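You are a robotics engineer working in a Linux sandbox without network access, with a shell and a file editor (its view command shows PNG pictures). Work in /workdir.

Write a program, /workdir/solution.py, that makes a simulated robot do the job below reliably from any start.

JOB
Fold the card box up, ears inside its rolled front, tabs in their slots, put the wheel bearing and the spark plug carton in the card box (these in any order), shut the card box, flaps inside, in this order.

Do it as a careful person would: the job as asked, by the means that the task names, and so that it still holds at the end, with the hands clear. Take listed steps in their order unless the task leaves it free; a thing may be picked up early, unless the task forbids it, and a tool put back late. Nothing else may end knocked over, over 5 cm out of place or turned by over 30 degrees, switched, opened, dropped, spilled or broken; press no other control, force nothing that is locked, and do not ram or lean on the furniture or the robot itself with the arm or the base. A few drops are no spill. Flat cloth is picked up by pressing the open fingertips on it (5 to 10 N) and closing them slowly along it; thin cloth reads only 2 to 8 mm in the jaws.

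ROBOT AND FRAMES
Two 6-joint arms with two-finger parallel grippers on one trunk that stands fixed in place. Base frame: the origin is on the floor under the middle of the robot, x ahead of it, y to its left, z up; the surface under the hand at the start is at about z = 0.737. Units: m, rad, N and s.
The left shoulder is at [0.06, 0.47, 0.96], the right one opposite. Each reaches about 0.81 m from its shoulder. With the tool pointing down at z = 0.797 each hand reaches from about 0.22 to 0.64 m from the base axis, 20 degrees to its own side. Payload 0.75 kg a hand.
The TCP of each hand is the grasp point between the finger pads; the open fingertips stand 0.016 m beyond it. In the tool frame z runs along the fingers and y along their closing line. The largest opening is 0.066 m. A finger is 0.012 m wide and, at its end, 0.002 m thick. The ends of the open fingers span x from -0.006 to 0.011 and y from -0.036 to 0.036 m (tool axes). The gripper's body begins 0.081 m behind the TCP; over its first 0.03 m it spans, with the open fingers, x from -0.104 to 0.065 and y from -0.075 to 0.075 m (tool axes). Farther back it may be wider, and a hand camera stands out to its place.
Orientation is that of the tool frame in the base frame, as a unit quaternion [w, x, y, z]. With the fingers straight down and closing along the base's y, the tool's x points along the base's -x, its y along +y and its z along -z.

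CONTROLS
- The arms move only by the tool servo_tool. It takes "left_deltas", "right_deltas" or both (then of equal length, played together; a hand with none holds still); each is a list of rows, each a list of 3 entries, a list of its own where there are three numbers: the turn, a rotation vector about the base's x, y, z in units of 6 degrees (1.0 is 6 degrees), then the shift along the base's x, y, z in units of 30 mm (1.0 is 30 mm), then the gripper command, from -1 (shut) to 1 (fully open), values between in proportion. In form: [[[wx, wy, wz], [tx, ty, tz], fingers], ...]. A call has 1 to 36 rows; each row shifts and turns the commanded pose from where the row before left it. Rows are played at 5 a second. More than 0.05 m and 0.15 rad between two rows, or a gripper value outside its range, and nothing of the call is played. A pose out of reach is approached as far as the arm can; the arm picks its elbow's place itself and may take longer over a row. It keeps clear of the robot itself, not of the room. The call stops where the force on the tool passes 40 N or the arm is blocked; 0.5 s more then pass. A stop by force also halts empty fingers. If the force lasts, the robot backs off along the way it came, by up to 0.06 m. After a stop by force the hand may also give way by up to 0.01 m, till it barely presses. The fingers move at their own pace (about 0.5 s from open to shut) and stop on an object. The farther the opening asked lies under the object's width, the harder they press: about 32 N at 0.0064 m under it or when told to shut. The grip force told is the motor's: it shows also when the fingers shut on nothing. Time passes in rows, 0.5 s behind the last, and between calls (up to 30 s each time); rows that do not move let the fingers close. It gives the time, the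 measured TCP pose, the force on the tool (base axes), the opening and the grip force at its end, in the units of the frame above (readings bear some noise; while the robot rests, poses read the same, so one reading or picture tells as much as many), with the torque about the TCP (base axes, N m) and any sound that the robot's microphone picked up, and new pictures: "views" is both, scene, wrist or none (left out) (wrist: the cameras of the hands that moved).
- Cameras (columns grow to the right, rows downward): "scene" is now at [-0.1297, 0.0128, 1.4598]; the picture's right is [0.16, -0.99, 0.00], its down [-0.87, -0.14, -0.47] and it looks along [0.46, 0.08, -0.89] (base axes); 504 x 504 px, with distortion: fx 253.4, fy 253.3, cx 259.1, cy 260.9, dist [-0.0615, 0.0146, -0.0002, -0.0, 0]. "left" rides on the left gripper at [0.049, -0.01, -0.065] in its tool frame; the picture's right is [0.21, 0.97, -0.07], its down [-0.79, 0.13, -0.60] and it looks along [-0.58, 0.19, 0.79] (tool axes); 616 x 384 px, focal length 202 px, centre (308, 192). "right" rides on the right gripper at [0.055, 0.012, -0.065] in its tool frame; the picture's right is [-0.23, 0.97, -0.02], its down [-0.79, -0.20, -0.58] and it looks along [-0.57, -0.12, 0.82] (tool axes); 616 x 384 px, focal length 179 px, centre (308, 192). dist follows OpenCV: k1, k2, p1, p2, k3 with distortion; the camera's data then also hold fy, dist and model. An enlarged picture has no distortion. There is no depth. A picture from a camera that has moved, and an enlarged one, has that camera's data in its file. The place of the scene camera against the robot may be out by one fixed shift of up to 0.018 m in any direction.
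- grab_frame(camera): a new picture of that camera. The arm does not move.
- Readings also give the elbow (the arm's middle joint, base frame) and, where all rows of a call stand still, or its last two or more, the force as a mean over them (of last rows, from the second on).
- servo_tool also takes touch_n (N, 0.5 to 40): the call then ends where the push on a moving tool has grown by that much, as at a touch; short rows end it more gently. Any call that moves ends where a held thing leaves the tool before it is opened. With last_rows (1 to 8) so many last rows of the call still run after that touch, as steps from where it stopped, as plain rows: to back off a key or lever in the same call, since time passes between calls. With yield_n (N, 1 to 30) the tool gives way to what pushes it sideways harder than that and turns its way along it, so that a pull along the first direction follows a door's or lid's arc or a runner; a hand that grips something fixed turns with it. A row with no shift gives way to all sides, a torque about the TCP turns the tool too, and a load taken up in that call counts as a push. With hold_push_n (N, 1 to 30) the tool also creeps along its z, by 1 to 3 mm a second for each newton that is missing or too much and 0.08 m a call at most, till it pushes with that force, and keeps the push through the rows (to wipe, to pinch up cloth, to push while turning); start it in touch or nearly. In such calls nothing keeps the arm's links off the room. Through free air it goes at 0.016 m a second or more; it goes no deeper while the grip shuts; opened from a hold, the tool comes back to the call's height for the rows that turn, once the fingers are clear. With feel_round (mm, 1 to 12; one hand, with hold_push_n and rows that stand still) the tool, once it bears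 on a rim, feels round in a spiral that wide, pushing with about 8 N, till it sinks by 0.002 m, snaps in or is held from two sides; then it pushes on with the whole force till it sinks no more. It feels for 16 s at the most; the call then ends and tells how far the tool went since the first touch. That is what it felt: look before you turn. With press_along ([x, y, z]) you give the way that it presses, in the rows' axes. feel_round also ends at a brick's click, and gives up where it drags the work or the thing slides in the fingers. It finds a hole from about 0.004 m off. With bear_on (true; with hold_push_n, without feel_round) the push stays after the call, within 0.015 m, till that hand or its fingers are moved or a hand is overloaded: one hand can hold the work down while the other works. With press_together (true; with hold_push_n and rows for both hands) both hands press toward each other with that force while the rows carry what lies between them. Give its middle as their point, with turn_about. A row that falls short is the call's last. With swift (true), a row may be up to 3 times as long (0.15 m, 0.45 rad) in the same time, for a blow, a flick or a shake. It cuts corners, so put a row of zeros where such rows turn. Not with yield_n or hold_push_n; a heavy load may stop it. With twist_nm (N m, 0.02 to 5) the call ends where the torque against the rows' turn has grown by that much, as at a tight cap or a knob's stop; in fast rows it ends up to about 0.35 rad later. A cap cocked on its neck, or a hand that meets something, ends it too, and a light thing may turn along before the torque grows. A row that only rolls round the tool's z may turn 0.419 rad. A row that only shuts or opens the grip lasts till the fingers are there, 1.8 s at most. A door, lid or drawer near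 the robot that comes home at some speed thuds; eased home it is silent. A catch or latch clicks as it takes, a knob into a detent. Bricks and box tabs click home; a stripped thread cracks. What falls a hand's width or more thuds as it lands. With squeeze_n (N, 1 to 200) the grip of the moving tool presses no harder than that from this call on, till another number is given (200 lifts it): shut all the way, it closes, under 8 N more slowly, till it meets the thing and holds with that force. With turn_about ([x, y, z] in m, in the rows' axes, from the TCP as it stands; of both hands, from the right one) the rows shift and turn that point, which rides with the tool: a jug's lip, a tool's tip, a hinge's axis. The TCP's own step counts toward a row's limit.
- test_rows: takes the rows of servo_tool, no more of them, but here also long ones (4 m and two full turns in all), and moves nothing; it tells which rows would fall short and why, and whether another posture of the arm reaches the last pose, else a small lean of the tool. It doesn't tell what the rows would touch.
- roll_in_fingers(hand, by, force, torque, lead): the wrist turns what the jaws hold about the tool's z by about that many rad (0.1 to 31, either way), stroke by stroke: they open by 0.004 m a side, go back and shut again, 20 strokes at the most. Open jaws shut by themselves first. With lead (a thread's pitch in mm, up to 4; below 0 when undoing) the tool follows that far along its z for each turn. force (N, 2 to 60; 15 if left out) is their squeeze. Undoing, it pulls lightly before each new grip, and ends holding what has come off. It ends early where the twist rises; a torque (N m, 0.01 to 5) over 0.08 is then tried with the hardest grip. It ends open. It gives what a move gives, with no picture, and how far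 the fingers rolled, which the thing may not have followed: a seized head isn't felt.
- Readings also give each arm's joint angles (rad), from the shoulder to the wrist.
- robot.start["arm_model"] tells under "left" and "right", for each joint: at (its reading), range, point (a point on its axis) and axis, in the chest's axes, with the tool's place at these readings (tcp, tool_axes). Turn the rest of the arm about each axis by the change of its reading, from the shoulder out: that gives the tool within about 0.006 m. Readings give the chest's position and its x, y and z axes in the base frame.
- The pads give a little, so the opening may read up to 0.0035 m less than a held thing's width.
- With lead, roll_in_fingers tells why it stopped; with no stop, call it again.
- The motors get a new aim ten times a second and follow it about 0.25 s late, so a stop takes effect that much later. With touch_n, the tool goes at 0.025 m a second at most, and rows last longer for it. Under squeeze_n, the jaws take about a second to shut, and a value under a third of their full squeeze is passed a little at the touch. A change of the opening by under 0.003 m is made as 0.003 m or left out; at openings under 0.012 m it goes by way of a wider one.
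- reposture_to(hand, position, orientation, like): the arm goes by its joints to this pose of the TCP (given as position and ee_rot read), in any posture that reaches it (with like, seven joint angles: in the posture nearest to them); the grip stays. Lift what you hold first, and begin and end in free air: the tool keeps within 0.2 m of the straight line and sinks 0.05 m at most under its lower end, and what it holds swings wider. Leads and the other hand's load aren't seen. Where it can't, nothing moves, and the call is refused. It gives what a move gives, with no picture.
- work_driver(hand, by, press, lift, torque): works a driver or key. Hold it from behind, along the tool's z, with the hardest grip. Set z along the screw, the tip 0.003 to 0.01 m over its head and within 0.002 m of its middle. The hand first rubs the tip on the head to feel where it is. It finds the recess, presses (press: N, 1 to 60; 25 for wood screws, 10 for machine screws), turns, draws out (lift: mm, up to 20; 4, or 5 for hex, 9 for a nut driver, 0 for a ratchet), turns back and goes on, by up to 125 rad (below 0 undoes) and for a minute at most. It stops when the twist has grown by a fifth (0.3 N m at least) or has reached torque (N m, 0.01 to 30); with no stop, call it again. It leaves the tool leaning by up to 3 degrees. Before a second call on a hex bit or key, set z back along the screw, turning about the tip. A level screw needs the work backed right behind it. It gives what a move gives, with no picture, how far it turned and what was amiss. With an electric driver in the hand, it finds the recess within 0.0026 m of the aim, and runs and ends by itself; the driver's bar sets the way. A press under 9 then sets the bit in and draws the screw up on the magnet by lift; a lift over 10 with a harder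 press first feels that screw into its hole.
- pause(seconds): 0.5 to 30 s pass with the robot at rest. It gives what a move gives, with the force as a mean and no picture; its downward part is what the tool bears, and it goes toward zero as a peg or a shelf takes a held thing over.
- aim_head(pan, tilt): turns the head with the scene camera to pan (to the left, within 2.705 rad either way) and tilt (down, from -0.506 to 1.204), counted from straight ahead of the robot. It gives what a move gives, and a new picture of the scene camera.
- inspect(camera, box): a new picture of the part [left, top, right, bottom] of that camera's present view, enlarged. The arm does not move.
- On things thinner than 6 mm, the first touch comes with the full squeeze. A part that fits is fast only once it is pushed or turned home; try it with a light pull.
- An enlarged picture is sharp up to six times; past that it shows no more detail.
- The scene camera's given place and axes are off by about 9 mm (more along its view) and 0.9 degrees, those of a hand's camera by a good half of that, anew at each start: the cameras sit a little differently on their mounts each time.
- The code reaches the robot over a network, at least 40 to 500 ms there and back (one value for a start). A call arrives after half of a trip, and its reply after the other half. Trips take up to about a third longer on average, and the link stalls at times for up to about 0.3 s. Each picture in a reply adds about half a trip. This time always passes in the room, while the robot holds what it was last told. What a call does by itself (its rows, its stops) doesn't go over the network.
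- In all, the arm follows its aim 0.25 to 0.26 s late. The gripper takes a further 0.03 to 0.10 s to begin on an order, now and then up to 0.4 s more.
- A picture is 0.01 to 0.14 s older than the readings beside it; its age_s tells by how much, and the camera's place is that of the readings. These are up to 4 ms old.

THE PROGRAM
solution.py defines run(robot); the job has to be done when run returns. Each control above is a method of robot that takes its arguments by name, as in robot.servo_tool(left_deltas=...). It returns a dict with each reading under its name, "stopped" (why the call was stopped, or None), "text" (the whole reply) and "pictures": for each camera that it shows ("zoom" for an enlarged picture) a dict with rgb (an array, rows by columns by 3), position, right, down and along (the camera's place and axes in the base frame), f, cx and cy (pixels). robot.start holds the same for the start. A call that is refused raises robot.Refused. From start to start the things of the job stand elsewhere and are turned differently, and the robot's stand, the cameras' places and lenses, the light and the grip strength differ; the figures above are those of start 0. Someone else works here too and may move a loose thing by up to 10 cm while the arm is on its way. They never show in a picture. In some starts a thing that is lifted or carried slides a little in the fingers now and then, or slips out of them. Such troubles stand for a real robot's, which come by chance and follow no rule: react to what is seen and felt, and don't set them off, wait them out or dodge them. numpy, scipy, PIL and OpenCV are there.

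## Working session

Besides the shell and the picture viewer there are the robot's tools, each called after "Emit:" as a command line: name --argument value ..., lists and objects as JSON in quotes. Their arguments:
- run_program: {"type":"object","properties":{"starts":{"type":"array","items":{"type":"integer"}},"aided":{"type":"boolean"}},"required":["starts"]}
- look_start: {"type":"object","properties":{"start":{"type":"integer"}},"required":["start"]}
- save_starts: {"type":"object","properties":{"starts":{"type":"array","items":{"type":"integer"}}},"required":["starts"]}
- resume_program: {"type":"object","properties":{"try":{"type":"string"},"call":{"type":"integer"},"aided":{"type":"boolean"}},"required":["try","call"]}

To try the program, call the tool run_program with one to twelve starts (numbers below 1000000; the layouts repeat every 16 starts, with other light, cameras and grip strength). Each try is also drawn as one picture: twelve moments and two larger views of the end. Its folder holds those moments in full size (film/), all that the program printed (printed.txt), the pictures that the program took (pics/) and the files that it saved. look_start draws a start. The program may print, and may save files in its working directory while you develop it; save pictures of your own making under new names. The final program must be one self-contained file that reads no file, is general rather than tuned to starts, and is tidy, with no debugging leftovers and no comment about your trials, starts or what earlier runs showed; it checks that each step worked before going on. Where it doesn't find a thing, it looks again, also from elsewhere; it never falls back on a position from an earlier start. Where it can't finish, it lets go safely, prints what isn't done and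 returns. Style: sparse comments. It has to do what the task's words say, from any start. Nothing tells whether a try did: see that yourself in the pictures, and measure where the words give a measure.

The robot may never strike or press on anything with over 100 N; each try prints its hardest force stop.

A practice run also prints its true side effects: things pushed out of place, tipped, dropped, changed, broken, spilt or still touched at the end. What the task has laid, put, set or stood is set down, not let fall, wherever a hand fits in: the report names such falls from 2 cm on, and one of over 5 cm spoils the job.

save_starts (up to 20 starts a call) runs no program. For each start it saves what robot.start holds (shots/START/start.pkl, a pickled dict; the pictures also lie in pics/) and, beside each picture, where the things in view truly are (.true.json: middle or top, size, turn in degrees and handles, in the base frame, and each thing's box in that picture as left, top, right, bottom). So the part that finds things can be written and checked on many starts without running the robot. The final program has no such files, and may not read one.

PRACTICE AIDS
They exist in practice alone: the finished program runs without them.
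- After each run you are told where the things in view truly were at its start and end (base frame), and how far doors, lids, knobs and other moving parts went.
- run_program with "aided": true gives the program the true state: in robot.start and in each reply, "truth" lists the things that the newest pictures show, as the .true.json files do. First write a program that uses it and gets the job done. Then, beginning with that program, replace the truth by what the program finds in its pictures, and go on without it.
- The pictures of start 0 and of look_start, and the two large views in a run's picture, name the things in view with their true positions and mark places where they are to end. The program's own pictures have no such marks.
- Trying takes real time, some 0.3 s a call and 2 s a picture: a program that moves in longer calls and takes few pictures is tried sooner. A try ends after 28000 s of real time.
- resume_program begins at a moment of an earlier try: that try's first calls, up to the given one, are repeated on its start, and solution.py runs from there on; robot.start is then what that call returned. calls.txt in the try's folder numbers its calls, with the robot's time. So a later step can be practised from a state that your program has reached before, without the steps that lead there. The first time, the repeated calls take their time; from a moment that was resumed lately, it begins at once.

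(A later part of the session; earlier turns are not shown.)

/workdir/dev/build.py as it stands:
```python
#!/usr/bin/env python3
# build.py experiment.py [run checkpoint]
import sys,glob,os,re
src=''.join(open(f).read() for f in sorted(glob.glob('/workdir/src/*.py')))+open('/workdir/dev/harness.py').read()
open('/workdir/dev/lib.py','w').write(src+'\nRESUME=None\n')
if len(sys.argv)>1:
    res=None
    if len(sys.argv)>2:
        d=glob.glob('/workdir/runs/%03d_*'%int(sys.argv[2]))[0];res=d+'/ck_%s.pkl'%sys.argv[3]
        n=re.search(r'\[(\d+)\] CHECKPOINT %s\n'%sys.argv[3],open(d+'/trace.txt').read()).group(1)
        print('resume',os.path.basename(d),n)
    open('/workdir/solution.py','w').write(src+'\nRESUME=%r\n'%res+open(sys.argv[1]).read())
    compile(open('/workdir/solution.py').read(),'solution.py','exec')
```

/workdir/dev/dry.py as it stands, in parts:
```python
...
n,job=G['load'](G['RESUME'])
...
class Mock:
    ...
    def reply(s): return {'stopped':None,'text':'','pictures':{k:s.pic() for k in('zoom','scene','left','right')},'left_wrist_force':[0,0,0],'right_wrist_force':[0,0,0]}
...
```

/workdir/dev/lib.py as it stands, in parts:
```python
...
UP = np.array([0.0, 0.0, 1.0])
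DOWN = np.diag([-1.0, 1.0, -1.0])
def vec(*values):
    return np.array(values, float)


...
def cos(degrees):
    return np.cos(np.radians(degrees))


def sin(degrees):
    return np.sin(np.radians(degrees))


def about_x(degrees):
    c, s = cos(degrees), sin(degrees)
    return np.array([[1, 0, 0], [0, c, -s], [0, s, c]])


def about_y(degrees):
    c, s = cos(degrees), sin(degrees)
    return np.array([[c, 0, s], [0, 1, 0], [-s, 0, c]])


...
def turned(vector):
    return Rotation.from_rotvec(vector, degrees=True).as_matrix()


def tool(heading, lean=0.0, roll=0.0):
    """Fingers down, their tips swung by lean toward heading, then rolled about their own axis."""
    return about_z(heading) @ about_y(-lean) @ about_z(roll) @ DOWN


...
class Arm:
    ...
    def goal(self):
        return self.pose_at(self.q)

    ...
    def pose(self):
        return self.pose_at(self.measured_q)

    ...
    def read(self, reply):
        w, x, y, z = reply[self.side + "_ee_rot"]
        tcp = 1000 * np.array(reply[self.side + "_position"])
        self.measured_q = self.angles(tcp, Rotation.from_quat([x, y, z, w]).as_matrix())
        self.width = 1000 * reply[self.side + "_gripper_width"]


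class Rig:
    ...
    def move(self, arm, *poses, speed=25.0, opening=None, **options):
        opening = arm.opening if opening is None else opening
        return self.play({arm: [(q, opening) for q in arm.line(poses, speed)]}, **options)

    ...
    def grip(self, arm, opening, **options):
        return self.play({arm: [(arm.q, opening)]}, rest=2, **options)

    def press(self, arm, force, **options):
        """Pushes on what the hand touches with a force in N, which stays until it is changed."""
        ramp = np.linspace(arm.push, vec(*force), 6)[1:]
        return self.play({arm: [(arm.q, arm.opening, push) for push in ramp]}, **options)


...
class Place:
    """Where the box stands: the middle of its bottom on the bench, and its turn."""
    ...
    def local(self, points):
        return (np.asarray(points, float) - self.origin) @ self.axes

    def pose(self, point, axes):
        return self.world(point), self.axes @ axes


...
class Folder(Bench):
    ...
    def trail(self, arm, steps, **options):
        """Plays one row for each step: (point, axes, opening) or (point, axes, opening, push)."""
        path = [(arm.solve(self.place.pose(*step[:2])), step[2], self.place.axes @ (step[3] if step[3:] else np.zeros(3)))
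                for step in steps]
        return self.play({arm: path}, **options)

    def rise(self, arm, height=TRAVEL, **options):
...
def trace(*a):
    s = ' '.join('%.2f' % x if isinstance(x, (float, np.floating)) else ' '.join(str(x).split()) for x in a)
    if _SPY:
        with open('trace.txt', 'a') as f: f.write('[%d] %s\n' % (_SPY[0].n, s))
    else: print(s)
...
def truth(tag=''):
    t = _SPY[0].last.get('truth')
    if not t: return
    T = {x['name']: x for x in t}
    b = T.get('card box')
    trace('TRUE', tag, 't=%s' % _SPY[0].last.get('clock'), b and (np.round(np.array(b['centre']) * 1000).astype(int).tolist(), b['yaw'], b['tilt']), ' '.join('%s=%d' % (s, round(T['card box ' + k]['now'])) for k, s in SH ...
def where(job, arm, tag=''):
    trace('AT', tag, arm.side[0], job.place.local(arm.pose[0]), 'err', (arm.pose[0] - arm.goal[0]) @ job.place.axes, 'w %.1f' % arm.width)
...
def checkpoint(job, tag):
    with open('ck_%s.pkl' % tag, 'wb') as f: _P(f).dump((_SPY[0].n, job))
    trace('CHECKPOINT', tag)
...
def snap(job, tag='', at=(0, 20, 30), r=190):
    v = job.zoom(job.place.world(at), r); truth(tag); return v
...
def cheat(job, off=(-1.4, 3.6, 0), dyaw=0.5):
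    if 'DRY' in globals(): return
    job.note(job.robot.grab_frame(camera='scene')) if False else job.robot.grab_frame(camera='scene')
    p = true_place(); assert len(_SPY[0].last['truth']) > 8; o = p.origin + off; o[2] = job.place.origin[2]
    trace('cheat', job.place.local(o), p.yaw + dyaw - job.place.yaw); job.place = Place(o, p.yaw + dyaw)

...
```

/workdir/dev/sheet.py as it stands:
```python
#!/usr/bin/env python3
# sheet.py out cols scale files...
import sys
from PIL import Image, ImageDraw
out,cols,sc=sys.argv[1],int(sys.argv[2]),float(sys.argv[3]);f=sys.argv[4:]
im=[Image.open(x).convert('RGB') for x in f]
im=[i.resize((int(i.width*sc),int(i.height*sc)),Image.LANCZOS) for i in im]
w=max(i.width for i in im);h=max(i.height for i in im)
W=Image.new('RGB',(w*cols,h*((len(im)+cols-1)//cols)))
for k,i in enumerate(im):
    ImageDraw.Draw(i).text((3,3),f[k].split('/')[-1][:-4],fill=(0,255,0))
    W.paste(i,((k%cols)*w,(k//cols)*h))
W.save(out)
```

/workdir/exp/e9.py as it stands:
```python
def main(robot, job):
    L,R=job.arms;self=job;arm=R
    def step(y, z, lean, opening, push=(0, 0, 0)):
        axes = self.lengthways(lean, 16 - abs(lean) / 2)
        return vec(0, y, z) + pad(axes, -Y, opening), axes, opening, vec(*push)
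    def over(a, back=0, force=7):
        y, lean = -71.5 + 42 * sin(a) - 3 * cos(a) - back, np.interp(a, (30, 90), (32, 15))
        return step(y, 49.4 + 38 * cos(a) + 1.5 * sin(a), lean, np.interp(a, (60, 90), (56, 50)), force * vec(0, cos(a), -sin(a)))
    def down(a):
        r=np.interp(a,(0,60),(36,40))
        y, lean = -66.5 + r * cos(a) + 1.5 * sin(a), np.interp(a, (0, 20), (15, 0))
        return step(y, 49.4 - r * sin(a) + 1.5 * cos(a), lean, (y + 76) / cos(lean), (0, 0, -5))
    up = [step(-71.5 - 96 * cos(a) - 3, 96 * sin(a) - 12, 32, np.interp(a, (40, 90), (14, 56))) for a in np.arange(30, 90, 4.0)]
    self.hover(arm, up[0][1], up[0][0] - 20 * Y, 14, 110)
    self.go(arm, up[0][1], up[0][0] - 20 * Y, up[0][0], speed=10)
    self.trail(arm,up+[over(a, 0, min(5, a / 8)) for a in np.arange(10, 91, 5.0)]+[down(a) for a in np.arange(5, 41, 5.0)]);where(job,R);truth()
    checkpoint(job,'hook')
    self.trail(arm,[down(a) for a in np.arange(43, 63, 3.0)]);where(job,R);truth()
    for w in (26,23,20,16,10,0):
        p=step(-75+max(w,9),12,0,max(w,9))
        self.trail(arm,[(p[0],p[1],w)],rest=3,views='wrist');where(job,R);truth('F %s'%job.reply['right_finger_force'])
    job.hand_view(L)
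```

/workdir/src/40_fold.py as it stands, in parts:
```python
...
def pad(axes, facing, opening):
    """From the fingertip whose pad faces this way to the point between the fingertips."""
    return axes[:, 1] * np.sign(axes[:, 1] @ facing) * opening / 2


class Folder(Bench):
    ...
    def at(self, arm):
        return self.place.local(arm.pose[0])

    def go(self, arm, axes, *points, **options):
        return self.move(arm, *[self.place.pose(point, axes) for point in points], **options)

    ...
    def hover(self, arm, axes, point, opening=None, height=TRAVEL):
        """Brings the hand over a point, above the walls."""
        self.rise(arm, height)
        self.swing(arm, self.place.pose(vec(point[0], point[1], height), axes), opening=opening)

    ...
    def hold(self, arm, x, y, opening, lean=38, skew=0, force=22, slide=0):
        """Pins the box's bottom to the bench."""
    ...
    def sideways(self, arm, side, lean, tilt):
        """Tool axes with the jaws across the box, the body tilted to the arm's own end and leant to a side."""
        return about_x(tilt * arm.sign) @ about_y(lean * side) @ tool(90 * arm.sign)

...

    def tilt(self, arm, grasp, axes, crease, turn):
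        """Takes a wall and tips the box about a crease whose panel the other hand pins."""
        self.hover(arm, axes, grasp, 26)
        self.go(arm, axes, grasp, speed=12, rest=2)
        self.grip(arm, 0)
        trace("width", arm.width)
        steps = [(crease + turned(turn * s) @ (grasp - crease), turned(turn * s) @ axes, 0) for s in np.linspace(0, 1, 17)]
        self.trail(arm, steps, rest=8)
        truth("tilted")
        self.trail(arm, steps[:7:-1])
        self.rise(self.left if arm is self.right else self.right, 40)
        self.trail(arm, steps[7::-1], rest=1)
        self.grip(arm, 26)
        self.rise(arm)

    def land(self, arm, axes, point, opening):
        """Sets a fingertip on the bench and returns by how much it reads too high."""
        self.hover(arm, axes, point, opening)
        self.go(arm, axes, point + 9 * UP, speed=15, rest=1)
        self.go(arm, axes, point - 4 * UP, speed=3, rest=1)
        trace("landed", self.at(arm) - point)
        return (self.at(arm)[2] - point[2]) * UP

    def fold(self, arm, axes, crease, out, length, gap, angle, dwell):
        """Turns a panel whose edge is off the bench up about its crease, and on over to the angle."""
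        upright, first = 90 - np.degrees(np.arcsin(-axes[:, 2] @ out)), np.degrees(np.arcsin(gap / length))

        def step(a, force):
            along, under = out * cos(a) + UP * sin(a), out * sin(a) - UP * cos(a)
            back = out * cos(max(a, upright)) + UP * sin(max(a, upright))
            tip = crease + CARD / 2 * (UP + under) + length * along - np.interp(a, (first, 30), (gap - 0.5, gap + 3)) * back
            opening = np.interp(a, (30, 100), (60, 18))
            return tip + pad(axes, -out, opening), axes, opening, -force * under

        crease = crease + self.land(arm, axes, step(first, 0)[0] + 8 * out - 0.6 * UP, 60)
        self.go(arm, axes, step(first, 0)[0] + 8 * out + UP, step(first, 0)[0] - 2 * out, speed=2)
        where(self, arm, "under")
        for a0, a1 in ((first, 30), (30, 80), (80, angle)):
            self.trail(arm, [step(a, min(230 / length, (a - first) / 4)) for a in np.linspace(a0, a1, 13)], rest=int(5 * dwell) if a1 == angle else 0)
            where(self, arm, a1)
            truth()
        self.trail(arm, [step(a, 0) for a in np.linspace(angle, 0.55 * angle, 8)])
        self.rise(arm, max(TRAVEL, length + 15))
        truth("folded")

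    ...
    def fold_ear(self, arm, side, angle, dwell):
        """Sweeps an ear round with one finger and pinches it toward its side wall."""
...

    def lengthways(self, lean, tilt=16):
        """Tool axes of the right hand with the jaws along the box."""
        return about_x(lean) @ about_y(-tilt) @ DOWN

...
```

Emit:
resume_program --try "034_start12" --call 169 --aided true

```text
start 12: the program ran to its end; ended at 431 s after 12 calls; force stops 0; side effects: parts box is still touched; parts box front is still touched; parts box inner is still touched; picture: runs/035_start12/film.png
truly, at the start (base frame, m): card box middle [0.394, 0.09, 0.749], turned -7.0 degrees; wheel bearing middle [0.288, -0.126, 0.756], turned -68.0 degrees; card box inside top [0.395, 0.092, 0.751], turned -7.0 degrees; spark plug carton middle [0.56, -0.132, 0.758], turned -9.0 degrees; card box left side middle [0.29, 0.104, 0.749], turned to -0.0 degrees (shut 90.0, open 0.0); card box left back ear middle [0.302, 0.198, 0.749], turned to 0.0 degrees (shut 90.0, open 0.0); card box back wall middle [0.407, 0.185, 0.749], turned to -0.0 degrees (shut 90.0, open 0.0); card box left front ear middle [0.277, 0.007, 0.749], turned to -0.0 degrees (shut 90.0, open 0.0); card box front wall middle [0.382, -0.005, 0.749], turned to -0.0 degrees (shut 90.0, open 0.0); card box wall top middle [0.379, -0.032, 0.749], turned to -0.0 degrees (shut 90.0, open 0.0); card box inner wall middle [0.375, -0.059, 0.749], turned to 0.0 degrees (shut 90.0, open 0.0); card box right side middle [0.499, 0.076, 0.749], turned to -0.0 degrees (shut 90.0, open 0.0); card box left lid wing middle [0.324, 0.29, 0.749], turned to 0.0 degrees (shut 90.0, open 0.0); card box lid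 middle [0.418, 0.275, 0.749], turned to -0.0 degrees (shut 90.0, open 0.0); card box right back ear middle [0.511, 0.171, 0.749], turned to 0.0 degrees (shut 90.0, open 0.0); card box right front ear middle [0.487, -0.02, 0.749], turned to -0.0 degrees (shut 90.0, open 0.0)
truly, at the end (base frame, m): card box middle [0.38, 0.075, 0.749], turned -8.0 degrees; wheel bearing middle [0.288, -0.126, 0.756], turned -68.0 degrees; card box inside top [0.381, 0.077, 0.751], turned -8.0 degrees; spark plug carton middle [0.56, -0.132, 0.758], turned -9.0 degrees; card box inner wall middle [0.372, 0.011, 0.776], turned to 107.9 degrees (shut 90.0, open 0.0); card box front wall middle [0.371, 0.004, 0.774], turned to 89.9 degrees (shut 90.0, open 0.0); card box wall top middle [0.371, 0.008, 0.798], turned to 72.3 degrees (shut 90.0, open 0.0); card box back wall middle [0.393, 0.17, 0.749], turned to 0.0 degrees (shut 90.0, open 0.0); card box right front ear middle [0.424, 0.0, 0.774], turned to 89.6 degrees (shut 90.0, open 0.0); card box right back ear middle [0.48, 0.157, 0.773], turned to -12.9 degrees (shut 90.0, open 0.0); card box right side middle [0.462, 0.064, 0.774], turned to 88.4 degrees (shut 90.0, open 0.0); card box left side middle [0.299, 0.086, 0.774], turned to 88.8 degrees (shut 90.0, open 0.0); card box left back ear middle [0.305, 0.181, 0.773], turned to -14.8 degrees (shut 90.0, open 0.0); card box lid middle [0.405, 0.26, 0.749], turned to -0.0 degrees (shut 90.0, open 0.0); card box right lid wing middle [0.5, 0.25, 0.75], turned to 1.3 degrees (shut 90.0, open 0.0); card box left lid wing middle [0.312, 0.276, 0.75], turned to 1.4 degrees (shut 90.0, open 0.0)
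truly, parts that move: card box left side turns from 90 (shut) to 0 (open) degrees: -0 at the start, -0 to 90.1 on the way, 88.8 at the end; card box left back ear turns from 90 (shut) to 0 (open) degrees: 0 at the start, -14.8 to 0 on the way, -14.8 at the end; card box back wall turns from 90 (shut) to 0 (open) degrees: -0 at the start, -1.1 to 0.1 on the way, 0 at the end; card box left front ear turns from 90 (shut) to 0 (open) degrees: -0 at the start, -14.8 to 151.5 on the way, 88.6 at the end; card box front wall turns from 90 (shut) to 0 (open) degrees: -0 at the start, -0.3 to 90.6 on the way, 89.9 at the end; card box wall top turns from 90 (shut) to 0 (open) degrees: -0 at the start, -0.2 to 97.7 on the way, 72.3 at the end; card box inner wall turns from 90 (shut) to 0 (open) degrees: 0 at the start, 0 to 107.9 on the way, 107.9 at the end; card box right side turns from 90 (shut) to 0 (open) degrees: -0 at the start, -0 to 90.3 on the way, 88.4 at the end
```

```bash
cd /workdir && ./t | sed 's/nBE=-1. fBE=-1.//' ; d=$(ls -d runs/* | tail -1); python3 dev/sheet.py v/a.png 2 1 $(ls $d/pics/*right.png | tail -1) $(ls $d/pics/*left.png | tail -1)
```

```text
/workdir/runs/035_start12 04_14:14
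173 AT  r  0.5 -55.8 26.1 err 0.5 0.2 0.4 w 40.7
173  380 75 749 -8.0 0 nS=90 fS=90 fFE=92  FW=90 WT=98 IW=32
173 CHECKPOINT hook
174 AT  r  -0.9 -59. 14.4 err -0.9 1.9 -0.7 w 30.4
174  380 75 749 -8.0 0 nS=90 fS=90 fFE=90  FW=89 WT=97 IW=54
175 AT  r  -0.9 -59.5 14.3 err -0.9 2.5 2.3 w 25.5
175 F 4.0 380 75 749 -8.0 0 nS=90 fS=90  FW=89 WT=97 IW=58
176 AT  r  -0.8 -60.4 14.1 err -0.8 3.1 2.1 w 23.6
176 F 3.0 380 75 749 -8.0 0 nS=90 fS=90  FW=89 WT=97 IW=60
177 AT  r  -0.9 -61. 14.3 err -0.9 4. 2.3 w 22.4
177 F 9.2 380 75 749 -8.0 0 nS=90 fS=90  FW=89 WT=96 IW=62
178 AT  r  -0.9 -61.8 14.4 err -0.9 5.2 2.4 w 20.5
178 F 15.6 380 75 749 -8.0 0 nS=90 fS=90  FW=89 WT=91 IW=71
179 AT  r  -0.8 -65.8 15.6 err -0.8 4.2 3.6 w 12.5
179 F 9.9 380 75 749 -8.0 0 nS=89 fS=88  FW=89 WT=71 IW=102
180 AT  r  -0.8 -67.4 15.8 err -0.8 3.1 3.8 w 8.4
180 F 24.8 380 75 749 -8.0 0 nS=89 fS=88  FW=90 WT=72 IW=108
181 end 380 75 749 -8.0 0 nS=89 fS=88 fFE=90  FW=90 WT=72 IW=108
```

View /workdir/v/a.png

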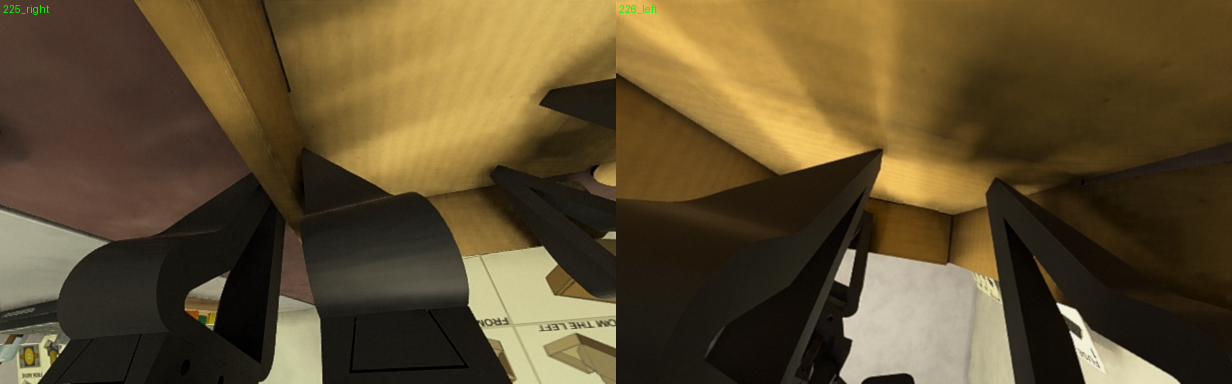

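```bash
cd /workdir && python3 - <<'E'
s=open('exp/e9.py').read()
a=s.index("    up = [step"); b=s.index("    self.trail(arm,[down(a) for a in np.arange(43")
s=s[:a]+s[b:]
a=s.index("    for w in")
s=s[:a]+'''    self.trail(arm,[(*step(-75+max(w,9),11,0,max(w,9))[:2],w) for w in (26,23,20,16,12,8,4,0)],rest=4);truth('F %s'%job.reply['right_finger_force'])
    checkpoint(job,'pinched')
    for sq in (10,3):
        job.grip(R,0,squeeze_n=sq);truth('sq %.1f F %s'%(R.width,job.reply['right_finger_force']))
    job.press(R,(0,0,-12));where(job,R);truth('press');job.press(R,(0,0,0))
    for w in (13,17,30):
        job.grip(R,w,squeeze_n=200);truth('w %.1f F %s'%(R.width,job.reply['right_finger_force']))
    job.rise(R);truth();snap(job,'',(0,-40,20),110)
    checkpoint(job,'rolled')
'''
open('exp/e9.py','w').write(s)
E
python3 dev/build.py exp/e9.py 35 hook
```

```text
resume 035_start12 173
```

Emit:
resume_program --try "035_start12" --call 173 --aided true

```text
start 12: the program ran to its end; ended at 437 s after 11 calls; force stops 0; side effects: parts box is still touched; picture: runs/036_start12/film.png
truly, at the start (base frame, m): card box middle [0.394, 0.09, 0.749], turned -7.0 degrees; wheel bearing middle [0.288, -0.126, 0.756], turned -68.0 degrees; card box inside top [0.395, 0.092, 0.751], turned -7.0 degrees; spark plug carton middle [0.56, -0.132, 0.758], turned -9.0 degrees; card box left side middle [0.29, 0.104, 0.749], turned to -0.0 degrees (shut 90.0, open 0.0); card box left back ear middle [0.302, 0.198, 0.749], turned to 0.0 degrees (shut 90.0, open 0.0); card box back wall middle [0.407, 0.185, 0.749], turned to -0.0 degrees (shut 90.0, open 0.0); card box left front ear middle [0.277, 0.007, 0.749], turned to -0.0 degrees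 (shut 90.0, open 0.0); card box front wall middle [0.382, -0.005, 0.749], turned to -0.0 degrees (shut 90.0, open 0.0); card box wall top middle [0.379, -0.032, 0.749], turned to -0.0 degrees (shut 90.0, open 0.0); card box inner wall middle [0.375, -0.059, 0.749], turned to 0.0 degrees (shut 90.0, open 0.0); card box right side middle [0.499, 0.076, 0.749], turned to -0.0 degrees (shut 90.0, open 0.0); card box left lid wing middle [0.324, 0.29, 0.749], turned to 0.0 degrees (shut 90.0, open 0.0); card box lid middle [0.418, 0.275, 0.749], turned to -0.0 degrees (shut 90.0, open 0.0); card box right back ear middle [0.511, 0.171, 0.749], turned to 0.0 degrees (shut 90.0, open 0.0); card box right front ear middle [0.487, -0.02, 0.749], turned to -0.0 degrees (shut 90.0, open 0.0)
truly, at the end (base frame, m): card box middle [0.38, 0.075, 0.749], turned -8.0 degrees; wheel bearing middle [0.288, -0.126, 0.756], turned -68.0 degrees; card box inside top [0.38, 0.076, 0.751], turned -8.0 degrees; spark plug carton middle [0.56, -0.132, 0.758], turned -9.0 degrees; card box back wall middle [0.393, 0.17, 0.749], turned to 0.0 degrees (shut 90.0, open 0.0); card box wall top middle [0.371, 0.007, 0.798], turned to 80.6 degrees (shut 90.0, open 0.0); card box right back ear middle [0.48, 0.157, 0.773], turned to -12.9 degrees (shut 90.0, open 0.0); card box right side middle [0.461, 0.064, 0.774], turned to 89.5 degrees (shut 90.0, open 0.0); card box inner wall middle [0.372, 0.011, 0.775], turned to 98.5 degrees (shut 90.0, open 0.0); card box front wall middle [0.371, 0.004, 0.774], turned to 89.5 degrees (shut 90.0, open 0.0); card box left front ear middle [0.319, 0.014, 0.774], turned to 89.6 degrees (shut 90.0, open 0.0); card box right front ear middle [0.423,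 0.0, 0.774], turned to 89.6 degrees (shut 90.0, open 0.0); card box left side middle [0.299, 0.086, 0.774], turned to 89.7 degrees (shut 90.0, open 0.0); card box left back ear middle [0.305, 0.18, 0.773], turned to -14.8 degrees (shut 90.0, open 0.0); card box lid middle [0.405, 0.259, 0.749], turned to -0.0 degrees (shut 90.0, open 0.0); card box right lid wing middle [0.5, 0.25, 0.75], turned to 1.3 degrees (shut 90.0, open 0.0)
truly, parts that move: card box left side turns from 90 (shut) to 0 (open) degrees: -0 at the start, -0 to 90.1 on the way, 89.7 at the end; card box left back ear turns from 90 (shut) to 0 (open) degrees: 0 at the start, -14.8 to 0 on the way, -14.8 at the end; card box back wall turns from 90 (shut) to 0 (open) degrees: -0 at the start, -0 to -0 on the way, 0 at the end; card box left front ear turns from 90 (shut) to 0 (open) degrees: -0 at the start, -0 to 92 on the way, 89.6 at the end; card box front wall turns from 90 (shut) to 0 (open) degrees: -0 at the start, -0 to 90.6 on the way, 89.5 at the end; card box wall top turns from 90 (shut) to 0 (open) degrees: -0 at the start, -0 to 97.7 on the way, 80.6 at the end; card box inner wall turns from 90 (shut) to 0 (open) degrees: 0 at the start, 0 to 109.3 on the way, 98.5 at the end; card box right side turns from 90 (shut) to 0 (open) degrees: -0 at the start, -0 to 90.3 on the way, 89.5 at the end
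```

```bash
cd /workdir && ./t | sed 's/nBE=-1. fBE=-1.//'
```

```text
/workdir/runs/036_start12 04_14:15
174 AT  r  -1.6 -59.3 13.  err -1.6 1.6 -2.2 w 30.4
174  380 75 749 -8.0 0 nS=90 fS=90 nFE=90 fFE=90  FW=89 WT=97 IW=55
175 F 24.9 380 75 749 -8.0 0 nS=90 fS=90 nFE=90 fFE=90  FW=90 WT=71 IW=109
175 CHECKPOINT pinched
176 sq 8.7 F 11.2 380 75 749 -8.0 0 nS=90 fS=90 nFE=90 fFE=90  FW=90 WT=71 IW=109
177 sq 9.1 F 3.6 380 75 749 -8.0 0 nS=90 fS=90 nFE=90 fFE=90  FW=90 WT=73 IW=107
178 TEXT 'heard: click click'
178 AT  r  -4.4 -69.3 2.8 err -4.4 1.2 -8.2 w 11.4
178 press 380 75 749 -8.0 0 nS=90 fS=90 nFE=90 fFE=90  FW=90 WT=80 IW=100
180 w 14.4 F 2.5 380 75 749 -8.0 0 nS=90 fS=90 nFE=90 fFE=90  FW=90 WT=81 IW=100
181 w 17.9 F 0.5 380 75 749 -8.0 0 nS=90 fS=90 nFE=90 fFE=90  FW=90 WT=81 IW=98
182 w 29.6 F 0.0 380 75 749 -8.0 0 nS=90 fS=90 nFE=90 fFE=90  FW=90 WT=81 IW=98
183  380 75 749 -8.0 0 nS=90 fS=90 nFE=90 fFE=90  FW=90 WT=81 IW=98
184  380 75 749 -8.0 0 nS=90 fS=90 nFE=90 fFE=90  FW=90 WT=81 IW=98
184 CHECKPOINT rolled
184 end 380 75 749 -8.0 0 nS=90 fS=90 nFE=90 fFE=90  FW=90 WT=81 IW=98
```

```bash
cd /workdir && python3 - <<'E'
s=open('/workdir/src/40_fold.py').read()
a=s.index('    def tilt(self'); b=s.index('    def land(self')
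s=s[:a]+'''    def take(self, arm, axes, point):
        """Grips a wall from above."""
        self.hover(arm, axes, point, 30)
        self.go(arm, axes, point, speed=12, rest=2)
        self.grip(arm, 0)
        trace("width", arm.width)

    def let_go(self, arm):
        self.grip(arm, 28)
        self.rise(arm)

    def tip(self, arm, crease, turn):
        """Tips the gripped box about a crease whose panel the other hand pins, which leaves that panel ajar."""
        point, axes = self.place.local(arm.goal[0]), self.place.axes.T @ arm.goal[1]
        steps = [(crease + turned(turn * s) @ (point - crease), turned(turn * s) @ axes, 0) for s in np.linspace(0, 1, 19)]
        self.trail(arm, steps, rest=12)
        truth("tilted")
        self.trail(arm, steps[:8:-1])
        self.rise(self.left if arm is self.right else self.right, 45)
        self.trail(arm, steps[8::-1], rest=1)

'''+s[b:]
a=s.index('    def lengthways')
s=s[:a]+'''    def lengthways(self, arm, lean, tilt=0):
        """Tool axes with the jaws along the box, the body leant to the arm's own end and tilted to the robot."""
        return about_x(lean * arm.sign) @ about_y(-tilt) @ DOWN

    def roll_front(self):
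        """Stands the front wall up with one finger, rolls the inner wall over the ears and pinches it shut."""
        arm = self.right

        def step(y, z, lean, opening, push=(0, 0, 0)):
            axes = self.lengthways(arm, lean, 16 - lean / 2)
            return vec(0, y, z) + pad(axes, -Y, max(opening, 9)), axes, opening, vec(*push)

        def over(a):
            return step(-71.5 + 42 * sin(a) - 3 * cos(a), 49.4 + 38 * cos(a) + 1.5 * sin(a), np.interp(a, (30, 90), (32, 15)),
                        np.interp(a, (60, 90), (56, 50)), min(5, a / 8) * vec(0, cos(a), -sin(a)))

        def down(a):
            radius, lean = np.interp(a, (0, 60), (36, 40)), np.interp(a, (0, 20), (15, 0))
            y = -66.5 + radius * cos(a) + 1.5 * sin(a)
            return step(y, 49.4 - radius * sin(a) + 1.5 * cos(a), lean, (y + 76) / cos(lean), (0, 0, -5))

        up = [step(-74.5 - 96 * cos(a), 96 * sin(a) - 12, 32, np.interp(a, (40, 90), (14, 56))) for a in np.arange(30, 90, 4.0)]
        self.hover(arm, up[0][1], up[0][0] - 20 * Y, 14, 110)
        self.go(arm, up[0][1], up[0][0] - 20 * Y, up[0][0], speed=10)
        self.trail(arm, up + [over(a) for a in np.arange(10, 91, 5.0)])
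        truth("over")
        self.trail(arm, [down(a) for a in np.arange(5, 63, 4.0)])
        truth("down")
        self.trail(arm, [step(-75 + max(w, 9), 11, 0, w) for w in (26, 23, 20, 16, 12, 8, 4, 0)], rest=4)
        truth("pinch %.1f" % arm.width)

    def seat_tabs(self):
        """Strokes the pinched inner wall down until its tabs click into their slots."""
        arm = self.right
        point, axes = self.at(arm), self.lengthways(arm, 0, 16)
        self.sounds.clear()
        for squeeze in (4, 8, 12):
            self.grip(arm, 0, squeeze_n=squeeze)
            self.trail(arm, [(vec(point[0], point[1], z), axes, 0, -1.5 * squeeze * UP) for z in np.linspace(13, 7, 6)], rest=2)
            truth("seat");where(self, arm)
            self.press(arm, (0, 0, 0), squeeze_n=3)
            self.go(arm, axes, vec(point[0], point[1], 15), speed=3) if not self.sounds else None
            if self.sounds:
                break
        self.grip(arm, 24, squeeze_n=200)
        return bool(self.sounds)

    def shift(self, target):
        """Slides the box by its front wall."""
        arm = self.right
        point, axes = self.place.local(arm.goal[0]), self.place.axes.T @ arm.goal[1]
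        self.move(arm, target.pose(point + UP, axes), speed=10)
        self.move(arm, target.pose(point, axes), rest=1)
        self.place = target
'''
s=s.replace("length, gap, angle, dwell):","length, gap, angle, dwell, narrow=18):").replace("(60, 18))","(60, narrow))")
open('/workdir/src/40_fold.py','w').write(s)
E
cat > exp/e10.py <<'E'
def main(robot, job):
    L,R=job.arms;z=job.place.origin[2]
    job.hover(L,tool(-90,25),(0,140));cheat(job)
    job.take(R,job.lengthways(R,0,12),vec(0,-68.5,14))
    job.shift(Place((385,5,z),0));truth()
    job.press(R,(0,0,-12))
    job.hover(L,tool(-90,25),(0,120));cheat(job)
    for side in (-1,1): job.fold_ear(L,side,158,7)
    job.press(R,(0,0,0));cheat(job)
    checkpoint(job,'backears')
    for side in (-1,1):
        job.hold(L,side*90,200,0,force=18)
        job.tip(R,vec(side*81,0,1),side*33*Y);truth()
    job.let_go(R);cheat(job)
    job.hold(L,0,266,0)
    job.take(R,job.sideways(R,1,0,40),vec(-81.5,-22,26))
    job.tip(R,vec(0,245,1.5),-34*X);job.let_go(R);cheat(job);truth()
    checkpoint(job,'broken')
    job.hover(L,tool(-90,25),(0,280))
    job.hold(R,15,140,34,lean=35,skew=18);cheat(job);snap(job,'',(0,120,20),220)
    for side in (-1,1):
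        job.fold(L,job.sideways(L,side,10,20+5*side),vec(77*side,212,0),X*side,38.6,7,158,7)
    job.fold(L,job.lengthways(L,15),vec(0,252,0),Y,38.8,7,100,2)
    cheat(job);snap(job,'',(0,120,20),220)
    checkpoint(job,'flaps')
E
python3 dev/build.py exp/e10.py 36 rolled; python3 dev/dry.py
```

```text
resume 036_start12 184
![251] move<go<hold rows 9 gap (62, 17, 17) plate 132 table 35 xmax 470 r sh<66 el>39 wr 41..47 roll -21..-20 dq 1
![252] move<go<hold rows 4 gap (86, 17, 17) plate 131 table 23 xmax 470 r sh<67 el>40 wr 40..41 roll -22..-21 dq 0
![253] press<hold rows 5 gap (91, 17, 17) plate 131 table 23 xmax 470 r sh<67 el>40 wr 40..40 roll -22..-22 dq 0
![256] go<land<fold rows 6 gap (56, 17, 14) plate 30 table 23 xmax 461 l sh<15 el>134 wr 10..22 roll -61..-50 dq 4
![257] go<land<fold rows 6 gap (48, 17, 14) plate 25 table 23 xmax 461 l sh<18 el>136 wr 7..9 roll -67..-62 dq 1
![258] move<go<fold rows 6 gap (44, 17, 14) plate 26 table 23 xmax 461 l sh<18 el>134 wr 7..8 roll -68..-66 dq 0
![259] trail<fold rows 13 gap (45, 17, 14) plate 33 table 23 xmax 461 l sh<18 el>134 wr 8..10 roll -68..-65 dq 0
![260] trail<fold rows 13 gap (46, 17, 17) plate 40 table 23 xmax 461 l sh<17 el>132 wr 10..15 roll -65..-61 dq 0
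![261] trail<fold rows 36 gap (18, 17, 17) plate 58 table 23 xmax 461 l sh<20 el>127 wr 14..15 roll -69..-61 dq 0
![262] trail<fold rows 12 gap (18, 17, 17) plate 77 table 23 xmax 461 l sh<20 el>127 wr 14..14 roll -69..-69 dq 0
![263] trail<fold rows 8 gap (18, 17, 17) plate 59 table 23 xmax 461 l sh<20 el>127 wr 14..15 roll -69..-61 dq 1
dry done, 257 s
```

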